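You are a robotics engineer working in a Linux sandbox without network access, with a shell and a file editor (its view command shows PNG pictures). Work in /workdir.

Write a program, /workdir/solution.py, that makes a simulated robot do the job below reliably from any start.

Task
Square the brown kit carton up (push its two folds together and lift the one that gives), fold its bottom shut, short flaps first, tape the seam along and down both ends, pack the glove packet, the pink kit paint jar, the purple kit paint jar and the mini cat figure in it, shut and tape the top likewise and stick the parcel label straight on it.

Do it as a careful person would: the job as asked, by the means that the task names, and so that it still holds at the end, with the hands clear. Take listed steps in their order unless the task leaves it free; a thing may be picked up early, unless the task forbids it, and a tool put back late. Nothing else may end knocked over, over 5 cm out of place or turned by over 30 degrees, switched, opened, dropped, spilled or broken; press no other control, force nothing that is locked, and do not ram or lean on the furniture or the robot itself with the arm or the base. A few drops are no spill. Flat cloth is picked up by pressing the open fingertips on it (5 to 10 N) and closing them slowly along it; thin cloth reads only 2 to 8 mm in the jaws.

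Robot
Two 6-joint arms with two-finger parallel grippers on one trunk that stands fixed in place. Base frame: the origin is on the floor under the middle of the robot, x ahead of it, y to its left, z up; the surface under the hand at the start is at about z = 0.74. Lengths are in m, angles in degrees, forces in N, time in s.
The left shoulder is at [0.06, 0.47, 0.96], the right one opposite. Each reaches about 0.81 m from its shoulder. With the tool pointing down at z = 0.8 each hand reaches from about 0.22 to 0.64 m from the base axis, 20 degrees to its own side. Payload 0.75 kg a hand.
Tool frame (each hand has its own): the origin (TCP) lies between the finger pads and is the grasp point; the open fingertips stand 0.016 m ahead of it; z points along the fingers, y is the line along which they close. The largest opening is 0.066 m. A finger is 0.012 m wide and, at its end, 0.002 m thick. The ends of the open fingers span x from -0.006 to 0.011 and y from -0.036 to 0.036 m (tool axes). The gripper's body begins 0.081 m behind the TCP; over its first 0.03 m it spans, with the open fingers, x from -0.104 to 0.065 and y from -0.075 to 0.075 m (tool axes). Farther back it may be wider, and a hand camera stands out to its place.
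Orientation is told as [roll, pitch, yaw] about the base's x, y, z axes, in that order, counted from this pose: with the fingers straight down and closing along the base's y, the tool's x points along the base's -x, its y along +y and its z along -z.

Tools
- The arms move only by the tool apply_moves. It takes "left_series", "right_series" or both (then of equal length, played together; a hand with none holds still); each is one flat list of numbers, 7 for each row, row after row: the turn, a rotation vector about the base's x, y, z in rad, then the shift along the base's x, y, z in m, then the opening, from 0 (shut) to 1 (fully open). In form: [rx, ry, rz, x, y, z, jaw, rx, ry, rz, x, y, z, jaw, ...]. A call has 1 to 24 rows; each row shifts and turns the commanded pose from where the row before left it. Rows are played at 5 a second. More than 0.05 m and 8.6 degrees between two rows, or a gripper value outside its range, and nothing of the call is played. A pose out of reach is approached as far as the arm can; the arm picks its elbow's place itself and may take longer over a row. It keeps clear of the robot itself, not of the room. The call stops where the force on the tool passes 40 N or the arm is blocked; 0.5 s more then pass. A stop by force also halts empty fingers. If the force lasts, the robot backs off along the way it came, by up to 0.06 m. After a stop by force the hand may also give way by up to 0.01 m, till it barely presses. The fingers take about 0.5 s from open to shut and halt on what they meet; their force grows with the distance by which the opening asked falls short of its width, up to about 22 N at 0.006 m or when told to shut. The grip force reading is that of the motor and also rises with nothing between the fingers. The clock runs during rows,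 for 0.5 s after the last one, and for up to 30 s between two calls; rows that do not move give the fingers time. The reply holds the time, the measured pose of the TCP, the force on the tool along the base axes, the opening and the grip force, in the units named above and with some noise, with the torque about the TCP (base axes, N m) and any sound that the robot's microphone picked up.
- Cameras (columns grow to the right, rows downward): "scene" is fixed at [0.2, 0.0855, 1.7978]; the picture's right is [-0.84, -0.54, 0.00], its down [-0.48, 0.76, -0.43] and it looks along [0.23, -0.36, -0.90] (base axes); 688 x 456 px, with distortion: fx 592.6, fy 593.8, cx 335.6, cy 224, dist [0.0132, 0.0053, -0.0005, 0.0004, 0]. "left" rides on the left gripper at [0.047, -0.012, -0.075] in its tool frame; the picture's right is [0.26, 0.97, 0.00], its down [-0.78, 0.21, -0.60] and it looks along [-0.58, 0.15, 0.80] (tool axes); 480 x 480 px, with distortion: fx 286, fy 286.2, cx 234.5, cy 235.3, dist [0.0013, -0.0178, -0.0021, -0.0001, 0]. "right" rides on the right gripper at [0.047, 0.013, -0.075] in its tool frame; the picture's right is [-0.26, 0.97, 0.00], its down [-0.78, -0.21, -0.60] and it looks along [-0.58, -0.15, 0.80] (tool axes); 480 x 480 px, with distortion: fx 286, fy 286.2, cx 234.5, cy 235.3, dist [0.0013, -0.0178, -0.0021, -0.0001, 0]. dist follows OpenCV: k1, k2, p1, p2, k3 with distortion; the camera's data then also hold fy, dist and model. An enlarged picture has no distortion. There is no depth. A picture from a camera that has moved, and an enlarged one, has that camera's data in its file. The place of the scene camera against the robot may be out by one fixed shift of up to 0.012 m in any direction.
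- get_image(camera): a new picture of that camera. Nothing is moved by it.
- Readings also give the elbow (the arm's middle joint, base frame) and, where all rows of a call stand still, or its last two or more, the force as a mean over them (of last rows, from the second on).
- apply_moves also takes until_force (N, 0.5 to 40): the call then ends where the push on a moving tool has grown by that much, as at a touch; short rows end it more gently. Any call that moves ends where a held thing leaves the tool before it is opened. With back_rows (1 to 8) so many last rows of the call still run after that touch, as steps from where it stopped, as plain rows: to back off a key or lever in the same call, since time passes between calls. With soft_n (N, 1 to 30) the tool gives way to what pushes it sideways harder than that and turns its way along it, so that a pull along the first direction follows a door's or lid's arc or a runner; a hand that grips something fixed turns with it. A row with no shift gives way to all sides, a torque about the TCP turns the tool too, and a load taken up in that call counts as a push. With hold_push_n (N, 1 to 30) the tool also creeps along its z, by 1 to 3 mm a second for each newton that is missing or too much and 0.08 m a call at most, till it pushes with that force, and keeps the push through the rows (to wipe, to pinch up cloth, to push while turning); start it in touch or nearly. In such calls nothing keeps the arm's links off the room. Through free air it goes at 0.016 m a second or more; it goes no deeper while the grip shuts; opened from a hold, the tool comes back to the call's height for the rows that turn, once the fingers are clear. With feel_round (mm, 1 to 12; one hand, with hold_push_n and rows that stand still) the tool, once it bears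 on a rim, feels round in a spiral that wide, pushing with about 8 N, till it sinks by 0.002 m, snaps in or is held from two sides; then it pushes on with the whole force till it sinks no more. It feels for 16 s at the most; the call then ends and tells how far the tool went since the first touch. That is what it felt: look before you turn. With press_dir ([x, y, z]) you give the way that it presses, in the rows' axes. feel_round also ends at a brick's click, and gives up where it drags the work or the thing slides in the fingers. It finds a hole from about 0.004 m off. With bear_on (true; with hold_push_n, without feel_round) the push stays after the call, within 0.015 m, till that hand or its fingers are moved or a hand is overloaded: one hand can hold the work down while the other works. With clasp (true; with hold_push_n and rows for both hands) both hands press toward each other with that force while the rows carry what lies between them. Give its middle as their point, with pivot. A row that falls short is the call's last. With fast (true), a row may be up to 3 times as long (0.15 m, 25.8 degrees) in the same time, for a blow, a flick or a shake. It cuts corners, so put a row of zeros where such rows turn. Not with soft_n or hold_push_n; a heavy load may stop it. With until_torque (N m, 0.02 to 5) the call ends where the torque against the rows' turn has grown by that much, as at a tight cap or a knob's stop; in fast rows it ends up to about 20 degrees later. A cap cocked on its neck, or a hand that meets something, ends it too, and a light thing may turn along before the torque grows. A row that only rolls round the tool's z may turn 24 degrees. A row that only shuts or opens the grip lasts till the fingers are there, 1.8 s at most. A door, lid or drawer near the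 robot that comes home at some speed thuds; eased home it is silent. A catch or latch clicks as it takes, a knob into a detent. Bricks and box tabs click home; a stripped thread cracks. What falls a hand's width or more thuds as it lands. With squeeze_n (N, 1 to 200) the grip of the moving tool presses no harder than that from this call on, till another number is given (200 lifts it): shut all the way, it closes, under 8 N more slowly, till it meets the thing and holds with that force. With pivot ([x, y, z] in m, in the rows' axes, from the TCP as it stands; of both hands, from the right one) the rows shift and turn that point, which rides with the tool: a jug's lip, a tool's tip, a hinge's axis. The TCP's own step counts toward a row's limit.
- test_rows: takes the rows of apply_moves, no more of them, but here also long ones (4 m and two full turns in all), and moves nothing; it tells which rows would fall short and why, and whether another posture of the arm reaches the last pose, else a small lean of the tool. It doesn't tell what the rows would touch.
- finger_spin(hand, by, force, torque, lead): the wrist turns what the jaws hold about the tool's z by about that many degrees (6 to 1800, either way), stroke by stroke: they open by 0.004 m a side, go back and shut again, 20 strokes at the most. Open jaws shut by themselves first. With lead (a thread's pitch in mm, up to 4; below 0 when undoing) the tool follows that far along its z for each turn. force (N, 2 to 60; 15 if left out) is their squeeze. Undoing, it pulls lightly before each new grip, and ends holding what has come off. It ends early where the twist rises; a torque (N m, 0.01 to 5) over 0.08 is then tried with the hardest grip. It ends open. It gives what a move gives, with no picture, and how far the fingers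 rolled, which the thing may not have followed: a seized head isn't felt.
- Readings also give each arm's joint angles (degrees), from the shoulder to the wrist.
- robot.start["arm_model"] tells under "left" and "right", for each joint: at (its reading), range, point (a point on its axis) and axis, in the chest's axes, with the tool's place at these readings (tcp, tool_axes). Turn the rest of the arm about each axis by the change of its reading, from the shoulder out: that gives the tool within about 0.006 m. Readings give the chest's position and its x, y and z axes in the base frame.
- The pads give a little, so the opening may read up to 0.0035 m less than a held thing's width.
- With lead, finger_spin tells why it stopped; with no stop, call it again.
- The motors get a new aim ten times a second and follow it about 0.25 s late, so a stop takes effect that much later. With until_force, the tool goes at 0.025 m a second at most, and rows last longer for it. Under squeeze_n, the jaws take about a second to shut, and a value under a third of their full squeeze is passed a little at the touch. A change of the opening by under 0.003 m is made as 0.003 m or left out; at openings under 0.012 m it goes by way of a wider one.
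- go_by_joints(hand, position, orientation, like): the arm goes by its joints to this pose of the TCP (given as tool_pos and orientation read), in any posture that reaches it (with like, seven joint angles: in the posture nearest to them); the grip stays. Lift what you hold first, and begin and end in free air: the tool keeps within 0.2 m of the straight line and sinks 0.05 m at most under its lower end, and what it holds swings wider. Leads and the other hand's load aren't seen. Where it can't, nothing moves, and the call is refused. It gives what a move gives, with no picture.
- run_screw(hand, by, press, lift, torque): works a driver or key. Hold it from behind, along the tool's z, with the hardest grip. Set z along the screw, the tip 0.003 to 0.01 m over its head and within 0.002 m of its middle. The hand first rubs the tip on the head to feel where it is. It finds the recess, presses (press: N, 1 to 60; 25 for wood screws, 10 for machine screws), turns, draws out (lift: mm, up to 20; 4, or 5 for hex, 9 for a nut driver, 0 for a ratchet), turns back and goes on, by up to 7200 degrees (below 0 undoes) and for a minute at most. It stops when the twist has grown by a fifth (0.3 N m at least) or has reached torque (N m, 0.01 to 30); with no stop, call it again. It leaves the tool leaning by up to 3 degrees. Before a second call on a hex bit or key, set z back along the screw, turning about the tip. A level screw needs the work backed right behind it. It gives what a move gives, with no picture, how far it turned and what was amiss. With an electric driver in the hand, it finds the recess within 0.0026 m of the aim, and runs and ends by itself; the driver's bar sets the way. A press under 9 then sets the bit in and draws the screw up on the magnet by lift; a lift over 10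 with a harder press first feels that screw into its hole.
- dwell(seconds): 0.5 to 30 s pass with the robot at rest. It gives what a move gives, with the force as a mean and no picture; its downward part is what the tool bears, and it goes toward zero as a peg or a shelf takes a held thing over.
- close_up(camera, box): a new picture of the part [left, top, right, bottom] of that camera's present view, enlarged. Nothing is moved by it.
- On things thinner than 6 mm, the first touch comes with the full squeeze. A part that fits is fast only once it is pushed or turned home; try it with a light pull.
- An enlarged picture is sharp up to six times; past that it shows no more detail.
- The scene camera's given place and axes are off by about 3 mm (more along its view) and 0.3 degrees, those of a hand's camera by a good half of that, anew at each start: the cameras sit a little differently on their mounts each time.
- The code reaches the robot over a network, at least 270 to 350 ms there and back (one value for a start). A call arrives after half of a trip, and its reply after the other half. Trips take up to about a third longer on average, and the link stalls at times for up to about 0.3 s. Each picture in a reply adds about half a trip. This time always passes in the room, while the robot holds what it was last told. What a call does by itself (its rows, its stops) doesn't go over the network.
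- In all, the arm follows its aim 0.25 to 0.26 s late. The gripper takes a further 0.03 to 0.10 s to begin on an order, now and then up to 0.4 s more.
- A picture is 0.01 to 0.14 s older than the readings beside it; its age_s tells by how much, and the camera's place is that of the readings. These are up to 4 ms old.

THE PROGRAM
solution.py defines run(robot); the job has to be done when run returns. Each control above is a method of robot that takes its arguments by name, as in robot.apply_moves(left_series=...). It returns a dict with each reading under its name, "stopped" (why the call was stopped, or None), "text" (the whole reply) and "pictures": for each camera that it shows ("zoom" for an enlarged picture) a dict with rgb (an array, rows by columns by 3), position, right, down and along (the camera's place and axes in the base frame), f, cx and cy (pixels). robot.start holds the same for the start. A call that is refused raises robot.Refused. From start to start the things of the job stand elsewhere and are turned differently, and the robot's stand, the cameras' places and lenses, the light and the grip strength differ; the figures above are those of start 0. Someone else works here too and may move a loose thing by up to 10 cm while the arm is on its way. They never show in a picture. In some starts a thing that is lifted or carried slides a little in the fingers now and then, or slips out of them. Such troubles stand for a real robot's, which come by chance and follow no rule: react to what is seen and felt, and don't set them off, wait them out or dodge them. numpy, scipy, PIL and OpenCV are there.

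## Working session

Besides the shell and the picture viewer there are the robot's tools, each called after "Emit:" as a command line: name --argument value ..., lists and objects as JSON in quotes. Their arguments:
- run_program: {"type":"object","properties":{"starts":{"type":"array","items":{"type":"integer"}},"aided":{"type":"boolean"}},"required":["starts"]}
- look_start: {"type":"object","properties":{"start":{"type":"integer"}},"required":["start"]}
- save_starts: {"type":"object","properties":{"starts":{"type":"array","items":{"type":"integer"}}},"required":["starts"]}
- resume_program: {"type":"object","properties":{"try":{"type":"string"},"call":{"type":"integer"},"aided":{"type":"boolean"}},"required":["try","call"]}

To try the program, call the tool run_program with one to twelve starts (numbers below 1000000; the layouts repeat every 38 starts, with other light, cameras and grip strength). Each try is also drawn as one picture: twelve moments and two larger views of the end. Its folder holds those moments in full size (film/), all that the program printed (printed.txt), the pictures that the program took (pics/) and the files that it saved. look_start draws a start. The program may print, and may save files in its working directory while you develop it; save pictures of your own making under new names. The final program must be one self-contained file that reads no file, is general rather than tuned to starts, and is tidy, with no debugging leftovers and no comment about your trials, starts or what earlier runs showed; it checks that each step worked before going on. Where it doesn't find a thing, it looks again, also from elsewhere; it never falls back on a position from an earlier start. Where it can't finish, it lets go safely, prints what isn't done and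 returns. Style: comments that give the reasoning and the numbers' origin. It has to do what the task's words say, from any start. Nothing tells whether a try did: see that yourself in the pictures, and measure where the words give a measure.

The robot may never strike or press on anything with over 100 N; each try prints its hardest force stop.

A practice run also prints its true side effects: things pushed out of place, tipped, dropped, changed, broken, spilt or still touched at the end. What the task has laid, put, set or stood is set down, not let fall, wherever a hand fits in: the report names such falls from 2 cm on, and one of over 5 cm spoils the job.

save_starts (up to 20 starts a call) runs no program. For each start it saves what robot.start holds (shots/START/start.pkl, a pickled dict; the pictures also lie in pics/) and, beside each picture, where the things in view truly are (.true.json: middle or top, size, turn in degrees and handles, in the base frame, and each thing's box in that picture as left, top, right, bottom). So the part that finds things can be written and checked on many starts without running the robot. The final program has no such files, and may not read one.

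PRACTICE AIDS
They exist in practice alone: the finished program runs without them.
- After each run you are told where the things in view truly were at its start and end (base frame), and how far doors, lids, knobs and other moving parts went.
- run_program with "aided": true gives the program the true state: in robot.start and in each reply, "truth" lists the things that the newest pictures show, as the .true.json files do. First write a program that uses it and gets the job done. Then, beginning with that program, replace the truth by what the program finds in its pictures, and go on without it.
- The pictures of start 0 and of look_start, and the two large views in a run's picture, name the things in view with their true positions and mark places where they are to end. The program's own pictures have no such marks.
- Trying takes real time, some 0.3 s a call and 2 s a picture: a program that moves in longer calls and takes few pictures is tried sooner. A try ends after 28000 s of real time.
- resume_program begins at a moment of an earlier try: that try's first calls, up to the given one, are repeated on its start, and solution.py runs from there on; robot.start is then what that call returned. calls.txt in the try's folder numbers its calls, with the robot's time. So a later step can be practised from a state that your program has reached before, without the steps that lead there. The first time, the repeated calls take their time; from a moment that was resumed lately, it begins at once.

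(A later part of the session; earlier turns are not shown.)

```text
truly, at the start (base frame, m): brown kit carton middle [0.472, -0.206, 0.742], turned -78.0 degrees; glove packet middle [0.349, 0.324, 0.753], turned -36.0 degrees; brown kit carton inside top [0.428, -0.215, 0.818], turned -78.0 degrees; kit paint jar middle [0.342, 0.198, 0.765], turned 164.0 degrees; kit paint jar middle [0.354, -0.02, 0.765], turned 60.0 degrees; mini cat figure middle [0.475, 0.011, 0.778], turned 127.0 degrees; parcel label middle [0.574, 0.144, 0.815], turned -88.0 degrees; label feeder middle [0.6, 0.146, 0.777], turned -88.0 degrees; brown kit carton left bottom flap middle [0.381, -0.19, 0.748], turned to 0.0 degrees (shut 90.0, open 0.0); brown kit carton front bottom flap middle [0.385, -0.225, 0.742], turned to 0.1 degrees (shut 90.0, open 0.0); brown kit carton left wall middle [0.464, -0.172, 0.748], turned to 2.0 degrees (shut 90.0, open 0.0); brown kit carton back bottom flap middle [0.416, -0.371, 0.751], turned to 0.0 degrees (shut 90.0, open 0.0); brown kit carton left top flap middle [0.547, -0.154, 0.748], turned to 0.0 degrees (shut 90.0, open 0.0); brown kit carton front top flap middle [0.559, -0.188, 0.742], turned to 0.0 degrees (shut 90.0, open 0.0); brown kit carton back wall middle [0.503, -0.353, 0.751], turned to 178.0 degrees (shut 90.0, open 0.0); brown kit carton back top flap middle [0.59, -0.334, 0.751], turned to 0.0 degrees (shut 90.0, open 0.0)
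truly, at the end (base frame, m): brown kit carton middle [0.31, -0.168, 0.792], turned 123.0 degrees; mini cat figure middle [0.373, -0.122, 0.782], turned 140.0 degrees; parcel label middle [0.401, -0.107, 0.845], turned -147.0 degrees; brown kit carton left top flap middle [0.411, -0.186, 0.836], turned to 94.2 degrees (shut 90.0, open 0.0); brown kit carton front top flap middle [0.341, -0.147, 0.843], turned to 90.1 degrees (shut 90.0, open 0.0); brown kit carton left wall middle [0.433, -0.217, 0.792], turned to 87.4 degrees (shut 90.0, open 0.0); red tape gun middle [0.463, -0.538, 0.769], turned -1.0 degrees; brown kit carton right wall middle [0.31, -0.03, 0.792], turned to 87.4 degrees (shut 90.0, open 0.0); brown kit carton right top flap middle [0.333, -0.061, 0.839], turned to 89.9 degrees (shut 90.0, open 0.0); brown kit carton back top flap middle [0.402, -0.1, 0.843], turned to 90.2 degrees (shut 90.0, open 0.0); label feeder middle [0.599, 0.145, 0.777], turned -88.0 degrees; brown kit carton back wall middle [0.434, -0.079, 0.792], turned to 92.6 degrees (shut 90.0, open 0.0)
truly, parts that move: brown kit carton left bottom flap turns from 90 (shut) to 0 (open) degrees: 0 at the start, 0 to 151.2 on the way, 89.7 at the end; brown kit carton front bottom flap turns from 90 (shut) to 0 (open) degrees: 0.1 at the start, -1.3 to 90.5 on the way, 90 at the end; brown kit carton left wall turns from 90 (shut) to 0 (open) degrees: 2 at the start, 2 to 135 on the way, 87.4 at the end; brown kit carton back bottom flap turns from 90 (shut) to 0 (open) degrees: 0 at the start, -8.1 to 90.4 on the way, 90 at the end; brown kit carton left top flap turns from 90 (shut) to 0 (open) degrees: 0 at the start, -1 to 156.2 on the way, 94.2 at the end; brown kit carton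 front top flap turns from 90 (shut) to 0 (open) degrees: 0 at the start, -104.2 to 90.2 on the way, 90.1 at the end; brown kit carton back wall turns from 90 (shut) to 0 (open) degrees: 178 at the start, 45 to 178 on the way, 92.6 at the end; brown kit carton back top flap turns from 90 (shut) to 0 (open) degrees: 0 at the start, -100.6 to 90.4 on the way, 90.2 at the end

start 20: the program ran to its end; ended at 1742 s after 945 calls; force stops 0; side effects: none; picture: runs/118_start20/film.png
truly, at the start (base frame, m): brown kit carton middle [0.464, -0.145, 0.742], turned -104.0 degrees; glove packet middle [0.346, 0.185, 0.753], turned 166.0 degrees; brown kit carton inside top [0.42, -0.134, 0.818], turned -104.0 degrees; kit paint jar middle [0.467, 0.113, 0.765], turned 133.0 degrees; kit paint jar middle [0.564, 0.289, 0.765], turned 110.0 degrees; mini cat figure middle [0.475, 0.025, 0.778], turned 101.0 degrees; parcel label middle [0.63, 0.152, 0.815], turned -70.0 degrees; brown kit carton left bottom flap middle [0.39, -0.09, 0.748], turned to 0.0 degrees (shut 90.0, open 0.0); brown kit carton front bottom flap middle [0.377, -0.123, 0.742], turned to 0.0 degrees (shut 90.0, open 0.0); brown kit carton left wall middle [0.472, -0.11, 0.748], turned to 2.0 degrees (shut 90.0, open 0.0); brown kit carton back bottom flap middle [0.341, -0.268, 0.751], turned to 0.0 degrees (shut 90.0, open 0.0); brown kit carton back wall middle [0.427, -0.29, 0.751], turned to 178.0 degrees (shut 90.0, open 0.0); brown kit carton left top flap middle [0.555, -0.131, 0.748], turned to 0.0 degrees (shut 90.0, open 0.0); brown kit carton front top flap middle [0.55, -0.166, 0.742], turned to 0.0 degrees (shut 90.0, open 0.0); label feeder middle [0.655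, 0.161, 0.777], turned -70.0 degrees; brown kit carton back top flap middle [0.514, -0.312, 0.751], turned to 0.0 degrees (shut 90.0, open 0.0)
truly, at the end (base frame, m): brown kit carton middle [0.305, -0.162, 0.792], turned 125.0 degrees; mini cat figure middle [0.372, -0.116, 0.782], turned 126.0 degrees; parcel label middle [0.395, -0.102, 0.846], turned -145.0 degrees; brown kit carton left top flap middle [0.407, -0.177, 0.839], turned to 90.3 degrees (shut 90.0, open 0.0); brown kit carton front top flap middle [0.336, -0.14, 0.843], turned to 90.2 degrees (shut 90.0, open 0.0); brown kit carton left wall middle [0.43, -0.207, 0.792], turned to 87.4 degrees (shut 90.0, open 0.0); red tape gun middle [0.485, -0.51, 0.769], turned -11.0 degrees; brown kit carton right wall middle [0.302, -0.024, 0.792], turned to 87.4 degrees (shut 90.0, open 0.0); brown kit carton right top flap middle [0.325, -0.054, 0.839], turned to 90.1 degrees (shut 90.0, open 0.0); brown kit carton back top flap middle [0.396, -0.091, 0.843], turned to 90.3 degrees (shut 90.0, open 0.0); brown kit carton back wall middle [0.427, -0.069, 0.792], turned to 92.6 degrees (shut 90.0, open 0.0)
truly, parts that move: brown kit carton left bottom flap turns from 90 (shut) to 0 (open) degrees: 0 at the start, 0 to 145 on the way, 89.7 at the end; brown kit carton front bottom flap turns from 90 (shut) to 0 (open) degrees: 0 at the start, -3.8 to 90.4 on the way, 90 at the end; brown kit carton left wall turns from 90 (shut) to 0 (open) degrees: 2 at the start, 2 to 135 on the way, 87.4 at the end; brown kit carton back bottom flap turns from 90 (shut) to 0 (open) degrees: 0 at the start, -13.8 to 90.4 on the way, 90 at the end; brown kit carton back wall turns from 90 (shut) to 0 (open) degrees: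 178 at the start, 45 to 178 on the way, 92.6 at the end; brown kit carton left top flap turns from 90 (shut) to 0 (open) degrees: 0 at the start, -0.9 to 153.8 on the way, 90.3 at the end; brown kit carton front top flap turns from 90 (shut) to 0 (open) degrees: 0 at the start, -100.7 to 90.3 on the way, 90.2 at the end; brown kit carton back top flap turns from 90 (shut) to 0 (open) degrees: 0 at the start, -99.9 to 90.4 on the way, 90.3 at the end

start 21: the program ran to its end; ended at 1826 s after 1050 calls; force stops 0; side effects: none; picture: runs/118_start21/film.png
truly, at the start (base frame, m): brown kit carton middle [0.473, -0.185, 0.742], turned -61.0 degrees; glove packet middle [0.365, 0.209, 0.753], turned -141.0 degrees; brown kit carton inside top [0.434, -0.207, 0.818], turned -61.0 degrees; kit paint jar middle [0.451, 0.105, 0.765], turned -33.0 degrees; kit paint jar middle [0.519, 0.218, 0.765], turned -166.0 degrees; mini cat figure middle [0.413, 0.35, 0.778], turned 113.0 degrees; parcel label middle [0.589, 0.099, 0.815], turned -79.0 degrees; brown kit carton left bottom flap middle [0.382, -0.195, 0.748], turned to 0.0 degrees (shut 90.0, open 0.0); brown kit carton front bottom flap middle [0.396, -0.228, 0.742], turned to 0.0 degrees (shut 90.0, open 0.0); brown kit carton left wall middle [0.456, -0.154, 0.748], turned to 2.0 degrees (shut 90.0, open 0.0); brown kit carton left top flap middle [0.531, -0.113, 0.748], turned to 0.0 degrees (shut 90.0, open 0.0); brown kit carton front top flap middle [0.551, -0.142, 0.742], turned to 0.0 degrees (shut 90.0, open 0.0)
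truly, at the end (base frame, m): brown kit carton middle [0.292, -0.155, 0.792], turned 122.0 degrees; mini cat figure middle [0.359, -0.12, 0.782], turned -64.0 degrees; parcel label middle [0.385, -0.094, 0.845], turned -148.0 degrees; brown kit carton left top flap middle [0.393, -0.175, 0.838], turned to 91.0 degrees (shut 90.0, open 0.0); brown kit carton front top flap middle [0.324, -0.134, 0.843], turned to 90.3 degrees (shut 90.0, open 0.0); brown kit carton left wall middle [0.414, -0.206, 0.792], turned to 87.4 degrees (shut 90.0, open 0.0); red tape gun middle [0.475, -0.562, 0.769], turned 29.0 degrees; brown kit carton back top flap middle [0.386, -0.088, 0.843], turned to 90.3 degrees (shut 90.0, open 0.0); brown kit carton right top flap middle [0.317, -0.048, 0.839], turned to 90.2 degrees (shut 90.0, open 0.0); brown kit carton back wall middle [0.418, -0.068, 0.792], turned to 92.6 degrees (shut 90.0, open 0.0)
truly, parts that move: brown kit carton left bottom flap turns from 90 (shut) to 0 (open) degrees: 0 at the start, 0 to 152.6 on the way, 89.7 at the end; brown kit carton front bottom flap turns from 90 (shut) to 0 (open) degrees: 0 at the start, -1.2 to 90.6 on the way, 90 at the end; brown kit carton left wall turns from 90 (shut) to 0 (open) degrees: 2 at the start, 2 to 135 on the way, 87.4 at the end; brown kit carton left top flap turns from 90 (shut) to 0 (open) degrees: 0 at the start, -1.4 to 155.7 on the way, 91 at the end; brown kit carton front top flap turns from 90 (shut) to 0 (open) degrees: 0 at the start, -102.4 to 90.3 on the way, 90.3 at the end; brown kit carton back bottom flap turns from 90 (shut) to 0 (open) degrees: 0 at the start, -8.3 to 90.4 on the way, 90 at the end; brown kit carton back wall turns from 90 (shut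) to 0 (open) degrees: 178 at the start, 45 to 178 on the way, 92.6 at the end; brown kit carton back top flap turns from 90 (shut) to 0 (open) degrees: 0 at the start, -98.2 to 90.4 on the way, 90.3 at the end

start 24: the program ran to its end; ended at 1799 s after 1021 calls; force stops 0; side effects: none; picture: runs/118_start24/film.png
truly, at the start (base frame, m): glove packet middle [0.395, 0.072, 0.753], turned 177.0 degrees; brown kit carton inside top [0.412, -0.255, 0.818], turned -112.0 degrees; kit paint jar middle [0.641, -0.117, 0.765], turned 115.0 degrees; kit paint jar middle [0.54, -0.091, 0.765], turned 109.0 degrees; mini cat figure middle [0.425, -0.025, 0.778], turned 52.0 degrees; parcel label middle [0.582, 0.072, 0.815], turned -94.0 degrees; brown kit carton back wall middle [0.397, -0.411, 0.751], turned to 178.0 degrees (shut 90.0, open 0.0); brown kit carton back bottom flap middle [0.315, -0.377, 0.751], turned to 0.0 degrees (shut 90.0, open 0.0); brown kit carton back top flap middle [0.48, -0.444, 0.751], turned to 0.0 degrees (shut 90.0, open 0.0); brown kit carton front bottom flap middle [0.371, -0.238, 0.742], turned to 0.0 degrees (shut 90.0, open 0.0); brown kit carton left wall middle [0.467, -0.239, 0.748], turned to 2.0 degrees (shut 90.0, open 0.0); brown kit carton left bottom flap middle [0.388, -0.207, 0.748], turned to 0.0 degrees (shut 90.0, open 0.0); brown kit carton front top flap middle [0.536, -0.305, 0.742], turned to 0.0 degrees (shut 90.0, open 0.0); brown kit carton left top flap middle [0.546, -0.271, 0.748], turned to 0.0 degrees (shut 90.0, open 0.0); label feeder middle [0.608, 0.07, 0.777], turned -94.0 degrees
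truly, at the end (base frame, m): brown kit carton middle [0.292, -0.15, 0.792], turned 115.0 degrees; mini cat figure middle [0.364, -0.117, 0.782], turned -69.0 degrees; parcel label middle [0.393, -0.106, 0.845], turned -155.0 degrees; brown kit carton left top flap middle [0.389, -0.183, 0.838], turned to 92.4 degrees (shut 90.0, open 0.0); brown kit carton left wall middle [0.407, -0.217, 0.792], turned to 87.4 degrees (shut 90.0, open 0.0); brown kit carton front top flap middle [0.326, -0.134, 0.843], turned to 90.3 degrees (shut 90.0, open 0.0); brown kit carton right wall middle [0.314, -0.014, 0.792], turned to 87.4 degrees (shut 90.0, open 0.0); brown kit carton right top flap middle [0.331, -0.048, 0.837], turned to 92.7 degrees (shut 90.0, open 0.0); brown kit carton back top flap middle [0.394, -0.096, 0.843], turned to 90.4 degrees (shut 90.0, open 0.0); brown kit carton back wall middle [0.429, -0.081, 0.792], turned to 92.6 degrees (shut 90.0, open 0.0)
truly, parts that move: brown kit carton back wall turns from 90 (shut) to 0 (open) degrees: 178 at the start, 45 to 178 on the way, 92.6 at the end; brown kit carton back bottom flap turns from 90 (shut) to 0 (open) degrees: 0 at the start, -8 to 90.3 on the way, 90 at the end; brown kit carton back top flap turns from 90 (shut) to 0 (open) degrees: 0 at the start, -98.5 to 90.4 on the way, 90.4 at the end; brown kit carton front bottom flap turns from 90 (shut) to 0 (open) degrees: 0 at the start, -0.4 to 90.4 on the way, 90 at the end; brown kit carton left wall turns from 90 (shut) to 0 (open) degrees: 2 at the start, 2 to 135 on the way, 87.4 at the end; brown kit carton left bottom flap turns from 90 (shut) to 0 (open) degrees: 0 at the start, -2.5 to 146.1 on the way, 89.7 at the end; brown kit carton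 front top flap turns from 90 (shut) to 0 (open) degrees: 0 at the start, -99.2 to 90.4 on the way, 90.3 at the end; brown kit carton left top flap turns from 90 (shut) to 0 (open) degrees: 0 at the start, -1.9 to 153.3 on the way, 92.4 at the end

start 29: the program ran to its end; ended at 2014 s after 1106 calls; force stops 0; side effects: none; picture: runs/118_start29/film.png
truly, at the start (base frame, m): brown kit carton middle [0.422, -0.236, 0.742], turned -58.0 degrees; glove packet middle [0.328, 0.167, 0.753], turned -9.0 degrees; brown kit carton inside top [0.384, -0.259, 0.818], turned -58.0 degrees; kit paint jar middle [0.502, -0.039, 0.765], turned 161.0 degrees; kit paint jar middle [0.382, 0.315, 0.765], turned -118.0 degrees; mini cat figure middle [0.384, -0.018, 0.778], turned -10.0 degrees; parcel label middle [0.431, 0.119, 0.815], turned -93.0 degrees; label feeder middle [0.457, 0.118, 0.777], turned -93.0 degrees; brown kit carton left bottom flap middle [0.332, -0.251, 0.748], turned to 0.0 degrees (shut 90.0, open 0.0); brown kit carton front bottom flap middle [0.347, -0.282, 0.742], turned to 0.0 degrees (shut 90.0, open 0.0); brown kit carton left wall middle [0.404, -0.206, 0.748], turned to 2.0 degrees (shut 90.0, open 0.0); brown kit carton back bottom flap middle [0.426, -0.41, 0.751], turned to 0.0 degrees (shut 90.0, open 0.0); brown kit carton back wall middle [0.501, -0.363, 0.751], turned to 178.0 degrees (shut 90.0, open 0.0); brown kit carton left top flap middle [0.476, -0.161, 0.748], turned to 0.0 degrees (shut 90.0, open 0.0); brown kit carton front top flap middle [0.498, -0.189, 0.742], turned to 0.0 degrees (shut 90.0, open 0.0); brown kit carton back top flap middle [0.577, -0.317, 0.751], turned to 0.0 degrees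 (shut 90.0, open 0.0)
truly, at the end (base frame, m): brown kit carton middle [0.29, -0.159, 0.792], turned 121.0 degrees; mini cat figure middle [0.356, -0.121, 0.782], turned -54.0 degrees; parcel label middle [0.383, -0.101, 0.845], turned -149.0 degrees; brown kit carton left top flap middle [0.391, -0.181, 0.836], turned to 94.4 degrees (shut 90.0, open 0.0); brown kit carton front top flap middle [0.322, -0.14, 0.843], turned to 90.4 degrees (shut 90.0, open 0.0); label feeder middle [0.461, 0.154, 0.777], turned -93.0 degrees; brown kit carton left wall middle [0.412, -0.213, 0.792], turned to 87.9 degrees (shut 90.0, open 0.0); red tape gun middle [0.433, -0.582, 0.769], turned -8.0 degrees; brown kit carton right wall middle [0.297, -0.021, 0.792], turned to 87.9 degrees (shut 90.0, open 0.0); brown kit carton right top flap middle [0.317, -0.054, 0.838], turned to 91.1 degrees (shut 90.0, open 0.0); brown kit carton back top flap middle [0.386, -0.095, 0.843], turned to 90.4 degrees (shut 90.0, open 0.0); brown kit carton back wall middle [0.419, -0.076, 0.792], turned to 92.1 degrees (shut 90.0, open 0.0)
truly, parts that move: brown kit carton left bottom flap turns from 90 (shut) to 0 (open) degrees: 0 at the start, 0 to 153 on the way, 89.7 at the end; brown kit carton front bottom flap turns from 90 (shut) to 0 (open) degrees: 0 at the start, -1.6 to 90.5 on the way, 90 at the end; brown kit carton left wall turns from 90 (shut) to 0 (open) degrees: 2 at the start, 2 to 135 on the way, 87.9 at the end; brown kit carton back bottom flap turns from 90 (shut) to 0 (open) degrees: 0 at the start, -7 to 90.4 on the way, 90 at the end; brown kit carton back wall turns from 90 (shut) to 0 (open) degrees: 178 at the start, 45 to 178 on the way, 92.1 at the end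; brown kit carton left top flap turns from 90 (shut) to 0 (open) degrees: 0 at the start, -1.1 to 156.4 on the way, 94.4 at the end; brown kit carton front top flap turns from 90 (shut) to 0 (open) degrees: 0 at the start, -100.5 to 90.5 on the way, 90.4 at the end; brown kit carton back top flap turns from 90 (shut) to 0 (open) degrees: 0 at the start, -100.1 to 90.4 on the way, 90.4 at the end

start 30: the program ran to its end; ended at 219 s after 110 calls; force stops 0; side effects: mini cat figure was let fall 2 cm into its place; picture: runs/118_start30/film.png
truly, at the start (base frame, m): brown kit carton middle [0.443, -0.301, 0.742], turned -104.0 degrees; glove packet middle [0.321, 0.128, 0.753], turned -11.0 degrees; brown kit carton inside top [0.4, -0.29, 0.818], turned -104.0 degrees; kit paint jar middle [0.33, -0.113, 0.765], turned -42.0 degrees; kit paint jar middle [0.531, 0.176, 0.765], turned -106.0 degrees; mini cat figure middle [0.515, -0.133, 0.778], turned -91.0 degrees; parcel label middle [0.474, 0.006, 0.815], turned -58.0 degrees; label feeder middle [0.496, 0.02, 0.777], turned -58.0 degrees; brown kit carton back wall middle [0.405, -0.446, 0.751], turned to 178.0 degrees (shut 90.0, open 0.0); brown kit carton left wall middle [0.452, -0.267, 0.748], turned to 2.0 degrees (shut 90.0, open 0.0); brown kit carton back bottom flap middle [0.319, -0.424, 0.751], turned to 0.0 degrees (shut 90.0, open 0.0); brown kit carton front bottom flap middle [0.357, -0.278, 0.742], turned to 0.0 degrees (shut 90.0, open 0.0); brown kit carton left bottom flap middle [0.369, -0.245, 0.748], turned to 0.0 degrees (shut 90.0, open 0.0); brown kit carton back top flap middle [0.491, -0.468, 0.751], turned to 0.0 degrees (shut 90.0, open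 0.0); brown kit carton front top flap middle [0.529, -0.323, 0.742], turned to 0.0 degrees (shut 90.0, open 0.0); brown kit carton left top flap middle [0.534, -0.288, 0.748], turned to 0.0 degrees (shut 90.0, open 0.0)
truly, at the end (base frame, m): brown kit carton middle [0.443, -0.301, 0.742], turned -104.0 degrees; glove packet middle [0.337, 0.307, 0.753], turned -30.0 degrees; brown kit carton inside top [0.4, -0.29, 0.818], turned -104.0 degrees; kit paint jar middle [0.531, 0.176, 0.765], turned -106.0 degrees; mini cat figure middle [0.337, 0.047, 0.754], turned -94.0 degrees; parcel label middle [0.474, 0.006, 0.815], turned -58.0 degrees; brown kit carton back bottom flap middle [0.319, -0.424, 0.751], turned to 0.0 degrees (shut 90.0, open 0.0); brown kit carton right bottom flap middle [0.314, -0.459, 0.744], turned to -0.0 degrees (shut 90.0, open 0.0); brown kit carton back wall middle [0.405, -0.446, 0.751], turned to 178.0 degrees (shut 90.0, open 0.0); brown kit carton front bottom flap middle [0.357, -0.278, 0.742], turned to 0.0 degrees (shut 90.0, open 0.0); brown kit carton left bottom flap middle [0.369, -0.245, 0.748], turned to 0.0 degrees (shut 90.0, open 0.0); brown kit carton back top flap middle [0.491, -0.468, 0.751], turned to 0.0 degrees (shut 90.0, open 0.0); brown kit carton left wall middle [0.452, -0.267, 0.748], turned to 2.0 degrees (shut 90.0, open 0.0); brown kit carton front top flap middle [0.529, -0.323, 0.742], turned to 0.0 degrees (shut 90.0, open 0.0); brown kit carton left top flap middle [0.534, -0.288, 0.748], turned to 0.0 degrees (shut 90.0, open 0.0); label feeder middle [0.496, 0.02, 0.777], turned -58.0 degrees
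truly, parts that move: brown kit carton back wall turns from 90 (shut) to 0 (open) degrees: 178 at the start, 178 to 178 on the way, 178 at the end; brown kit carton left wall turns from 90 (shut) to 0 (open) degrees: 2 at the start, 2 to 2 on the way, 2 at the end; brown kit carton back bottom flap turns from 90 (shut) to 0 (open) degrees: 0 at the start, 0 to 0 on the way, 0 at the end; brown kit carton front bottom flap turns from 90 (shut) to 0 (open) degrees: 0 at the start, 0 to 0 on the way, 0 at the end; brown kit carton left bottom flap turns from 90 (shut) to 0 (open) degrees: 0 at the start, 0 to 0 on the way, 0 at the end; brown kit carton back top flap turns from 90 (shut) to 0 (open) degrees: 0 at the start, 0 to 0 on the way, 0 at the end; brown kit carton front top flap turns from 90 (shut) to 0 (open) degrees: 0 at the start, 0 to 0 on the way, 0 at the end; brown kit carton left top flap turns from 90 (shut) to 0 (open) degrees: 0 at the start, 0 to 0 on the way, 0 at the end
```

```bash
cd /workdir && for d in runs/118_start*; do echo "== $(basename $d) $(tail -1 $d/cks.txt)"; grep -E 'TROUBLE|ERROR|RETRY|!!|AGAIN|LABEL|WRONG|in box|pushed|carry|ROOM' $d/log.txt | cut -c1-230; done
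```

```text
== 118_start11 put_back 1143 2151
65 AGAIN cat figure [277, -2, 778] [1, 0, -5]
65 carry left cat  False [448, 378, 778] lean 0
109 !!  ["left  out of reach: row 1 (row 1: the arm would meet the robot's body; short by 0.004 m and 0.0 degrees)"] square_up>insist>bring_flat>slide>lower
123 !!  ["left  out of reach: row 1 (row 1: the arm would meet the robot's body; short by 0.004 m and 0.0 degrees)"] square_up>insist>bring_flat>slide>lower
137 !!  ["left  out of reach: row 1 (row 1: the arm would meet the robot's body; short by 0.004 m and 0.0 degrees)"] square_up>insist>bring_flat>slide>lower
151 !!  ["left  out of reach: row 1 (row 1: the arm would meet the robot's body; short by 0.005 m and 0.0 degrees)"] square_up>insist>bring_flat>slide>lower
183 !!  ['left  out of reach: row 1 (row 1: joint 6 at its end (1 is at the shoulder); short by 0.011 m and 0.0 degrees)'] square_up>insist>pin_ledge>feel_table
187 !!  ['left  out of reach: row 2 (row 2: joint 6 at its end (1 is at the shoulder); short by 0.005 m and 0.0 degrees)'] square_up>insist>pin_ledge>feel_table>lower
750 AGAIN cat figure [450, 377, 778] [-1, 0, 5]
750 carry left cat  False [316, -35, 781] lean 8
773 in box [('glove', [-51, -13, -85], -90, 0), ('kit p', [8, -49, -76], 4, 0), ('kit p', [5, 48, -76], -65, 0), ('mini ', [2, -5, -63], -5, 0)]
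1143 LABEL ([-3, -35, 1], 0, 0)
== 118_start12 put_back 991 1810
210 !!  row 1 (right ) at 40 N  shut_bottom>insist>fold_short>fold>bend>trace
213 !!  row 6 (right ) at 40 N  shut_bottom>insist>fold_short>fold>unbend
628 AGAIN cat figure [580, 375, 778] [0, -4, -10]
628 carry left cat  False [324, -32, 781] lean 8
650 in box [('glove', [-47, -13, -85], -90, 0), ('kit p', [11, -47, -76], -38, 0), ('kit p', [10, 51, -76], -42, 0), ('mini ', [3, 5, -63], -6, 1)]
991 LABEL ([-4, -30, 1], -1, 0)
== 118_start13 put_back 994 1707
640 in box [('glove', [-47, -9, -85], 88, 0), ('kit p', [10, -45, -76], -9, 0), ('kit p', [11, 50, -76], -7, 0), ('mini ', [3, 0, -63], -1, 0)]
958 !!  row 6 (left ) at 40 N  take_label>descend
994 LABEL ([2, -35, 2], 0, 0)
== 118_start14 flip 596 1092
348 TAPE CHECK WRONG True
357 TAPE CHECK WRONG True
TROUBLE fill Trouble('the long flaps do not hang outward') fill>insist 
== 118_start15 shut_top 862 1555
71 AGAIN pink jar [541, -66, 765] [0, -1]
71 carry left pink False [484, 378, 765] lean 44
84 !!  row 6 (left ): the held thing left the tool make_room>clear_table>carry>travel
93 AGAIN pink jar [583, -15, 765] [-1, -2]
93 carry left pink False [484, 378, 765] lean 44
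122 !!  row 11 (left ): the held thing left the tool make_room>clear_table>carry>travel
140 AGAIN cat figure [464, 329, 756] [2, -6, -9]
140 carry left cat  False [448, 378, 778] lean 0
773 AGAIN cat figure [375, 362, 778] [7, -3, -2]
773 carry left cat  False [328, -32, 781] lean 8
794 in box [('glove', [-47, -10, -85], 90, 0), ('kit p', [15, -43, -76], -84, 0), ('kit p', [11, 52, -76], 25, 0), ('mini ', [4, 5, -63], 4, 0)]
1087 !!  row 7 (right ): the held thing left the tool seal>tape_end>insist>return_gun>travel
1088 RETRY Trying again, as the tape gun has slipped out of the fingers. step>return_gun>check_gun
1104 AGAIN tape gun [600, -533, 769] [10, 0, -11]
1150 RETRY Trying again, as the tape gun cannot be picked up. step>take_gun
1191 RETRY Trying again, as the tape gun cannot be picked up. step>take_gun
1257 RETRY Trying again, as the tape gun cannot be picked up. step>take_gun
TROUBLE seal_top Trouble('the tape does not hold') seal_top>seal>tape_end>insist 
== 118_start18 put_back 1118 1950
113 !!  ["left  out of reach: row 2 (row 2: the arm would meet the robot's body; short by 0.003 m and 0.0 degrees)"] square_up>insist>bring_flat>slide>lower
270 RETRY Trying again, as the carton gives way instead of its flap. <lambda>>fold_long>bend
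302 RETRY Trying again, as the carton gives way instead of its flap. <lambda>>fold_long>bend
707 in box [('glove', [-49, -12, -85], 88, 0), ('kit p', [9, -45, -76], 44, 0), ('kit p', [8, 47, -76], -11, 0), ('mini ', [1, 1, -63], 17, 0)]
841 !!  row 1 (right ): the held thing left the tool seal>tape_end>insist>take_gun
1050 !!  row 11 (right ): the held thing left the tool seal>tape_end>insist>return_gun>travel
1051 RETRY Trying again, as the tape gun has slipped out of the fingers. step>return_gun>check_gun
1068 AGAIN tape gun [520, -565, 769] [0, 0, 1]
1118 LABEL ([-2, -33, 1], 0, 0)
== 118_start20 put_back 945 1742
596 in box [('glove', [-48, -14, -85], 90, 0), ('kit p', [10, -45, -76], -86, 0), ('kit p', [9, 50, -76], -26, 0), ('mini ', [4, 3, -63], 2, 0)]
945 LABEL ([-5, -31, 2], 0, 0)
== 118_start21 put_back 1050 1826
344 RETRY Trying again, as the tape does not stick to the end of the carton. step>tape>tape>tape_up
692 in box [('glove', [-47, -10, -85], 89, 0), ('kit p', [8, -45, -76], -43, 0), ('kit p', [10, 49, -76], -36, 0), ('mini ', [8, -4, -63], -6, 0)]
1050 LABEL ([-1, -35, 1], 0, 0)
== 118_start24 put_back 1021 1799
687 in box [('glove', [-47, -10, -85], -89, 0), ('kit p', [5, -46, -76], 36, 0), ('kit p', [9, 52, -76], -45, 0), ('mini ', [4, 3, -63], -3, 0)]
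1021 LABEL ([-5, -34, 1], 0, 0)
== 118_start29 put_back 1106 2013
35 ROOM (0.035, 0)
110 pushed [-1, 1, 0] -1
317 RETRY Trying again, as the carton gives way instead of its flap. <lambda>>fold_long>bend
345 RETRY Trying again, as the carton gives way instead of its flap. <lambda>>fold_long>bend
748 AGAIN cat figure [326, 423, 778] [1, -4, -4]
748 carry left cat  False [315, -33, 781] lean 8
765 in box [('glove', [-47, -17, -85], 89, 0), ('kit p', [9, -48, -76], -19, 0), ('kit p', [9, 47, -76], -79, 0), ('mini ', [6, -1, -63], 5, 0)]
1106 LABEL ([-1, -33, 1], 0, 0)
== 118_start30 survey 35 69
35 ROOM (0.19, 0)
109 AGAIN cat figure [339, 49, 756] [1, -1, 4]
109 carry left cat  False [532, 330, 778] lean 0
TROUBLE make_room Trouble('the table cannot be cleared for the carton') make_room>clear_table 
== 118_start9 put_back 1032 1840
52 AGAIN purple jar [466, 75, 765] [2, -2]
52 carry left purp False [328, 426, 765] lean 0
163 !!  row 1 (right ) at 50 N  square_up>insist>feel_table>lower
661 AGAIN cat figure [314, 342, 778] [2, -1, -5]
661 carry left cat  False [316, -31, 781] lean 8
681 in box [('glove', [-48, -14, -85], -90, 0), ('kit p', [11, -46, -76], 68, 0), ('kit p', [10, 48, -76], -81, 0), ('mini ', [7, 1, -63], 9, 0)]
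1032 LABEL ([1, -31, 2], -1, 0)
```

```bash
cd /workdir && cat runs/118_start14/log.txt | cut -c1-220; cat dev/mv.sh; cat dev/lib.py
```

```text
flat [471, -93, 740] h-89.6 a2.0 gauge [0, 0, 0] 0.0 edges 0.272 0.416 labe[-3, 2, 0] tape[-2, 4, 4] pink[-3, 2] purp[-3, 1] glov[-2, 0, 0] cat [-4, -2, 5]
130 square_up none
147 square_up none
159 square_up none
186 pin 44 30 1 h2.5 miss -0.0 e-1 [5, -10, 21]
212 square_up none
261 shut_bott [338,-63] h90.2 sk2.6 n97 f-0? l-1 r-0 moved[-2,10],-2
293 shut_bott [336,-63] h89.9 sk2.6 n90 f94 l-1 r-1 n~101
306 place_box [359,-111] h123.9 sk1.2 n90 f97? l-1 r-1 n~101
348 seal [352,-116] h124.7 sk1.7 n90 f97? l53 r53 ERR[-3,1],0.4 n~101
348 TAPE CHECK WRONG True
357 TAPE CHECK WRONG True
360 sight 0.35 droop 3.0 true 3.5
412 tape  F -31,-24,-3,17 S -81,-63,-46,-28,-10,7,24,49,58,92 | lat,rot [2, -1] [11, 4]
424 tape_end [358,-117] h125.6 sk2.2 n91 f97? l90 r90 ERR[-3,2],-0.1 n~101 moved[9,-2],0
440 place_box [369,-132] h13.0 sk2.2 n93 f91 l90? r90 n~101 f~97 moved[7,-17],-12
456 place_box [366,-118] h26.5 sk2.2 n93 f91 l90? r90 n~101 f~97
470 place_box [356,-161] h90.3 sk2.2 n93 f97? l90? r90 ERR[-4,0],1.1 n~101 moved[-6,-46],-35
485 place_box [369,-113] h122.9 sk2.2 n93 f97? l90 r90 n~101
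490 check tape ok [2, 4, 2]
498 sight 0.30 droop 3.0 true 0.4
550 tape  F -38,-24,-3,17 S -90,-72,-54,-37,-19,7,24,41,58,75,100 | lat,rot [-2, 0] [10, 3]
562 tape_end [371,-116] h122.6 sk2.2 n93 f97? l90 r90 n~101
578 swivel [378,-116] h176.9 sk2.2 n93 f91 l90 r90? ERR[-3,2],0.3 n~101 f~97
596 flip [393,-116] h175.1 sk-2.2 n-0 f2? l-1 r-0?
617 fill [390,-113] h176.1 sk-2.2 n-0 f2? l-60 r0?
634 fill [387,-112] h175.9 sk-2.2 n-0 f2? l-60 r0?
653 fill [385,-111] h176.5 sk-2.2 n-0 f2? l-60 r0?
TROUBLE fill Trouble('the long flaps do not hang outward') fill>insist 
# f run_start from to [width]
f () { awk -v a=$2 -v b=$3 '$1>=a && $1<=b' runs/$1/moves.txt | sed -E 's/^([0-9]+) [a-z_>]*>([a-z_]+>[a-z_]+) /\1 \2 /; s/, /,/g' | cut -c1-${4:-130}; }
import glob as _g
for _f in sorted(_g.glob('/workdir/src/[a-x]_*.py')): exec(compile(open(_f).read(),_f,'exec'))
np.set_printoptions(precision=3,suppress=True,linewidth=170)
exec(open('/workdir/dev/data.py').read())
```

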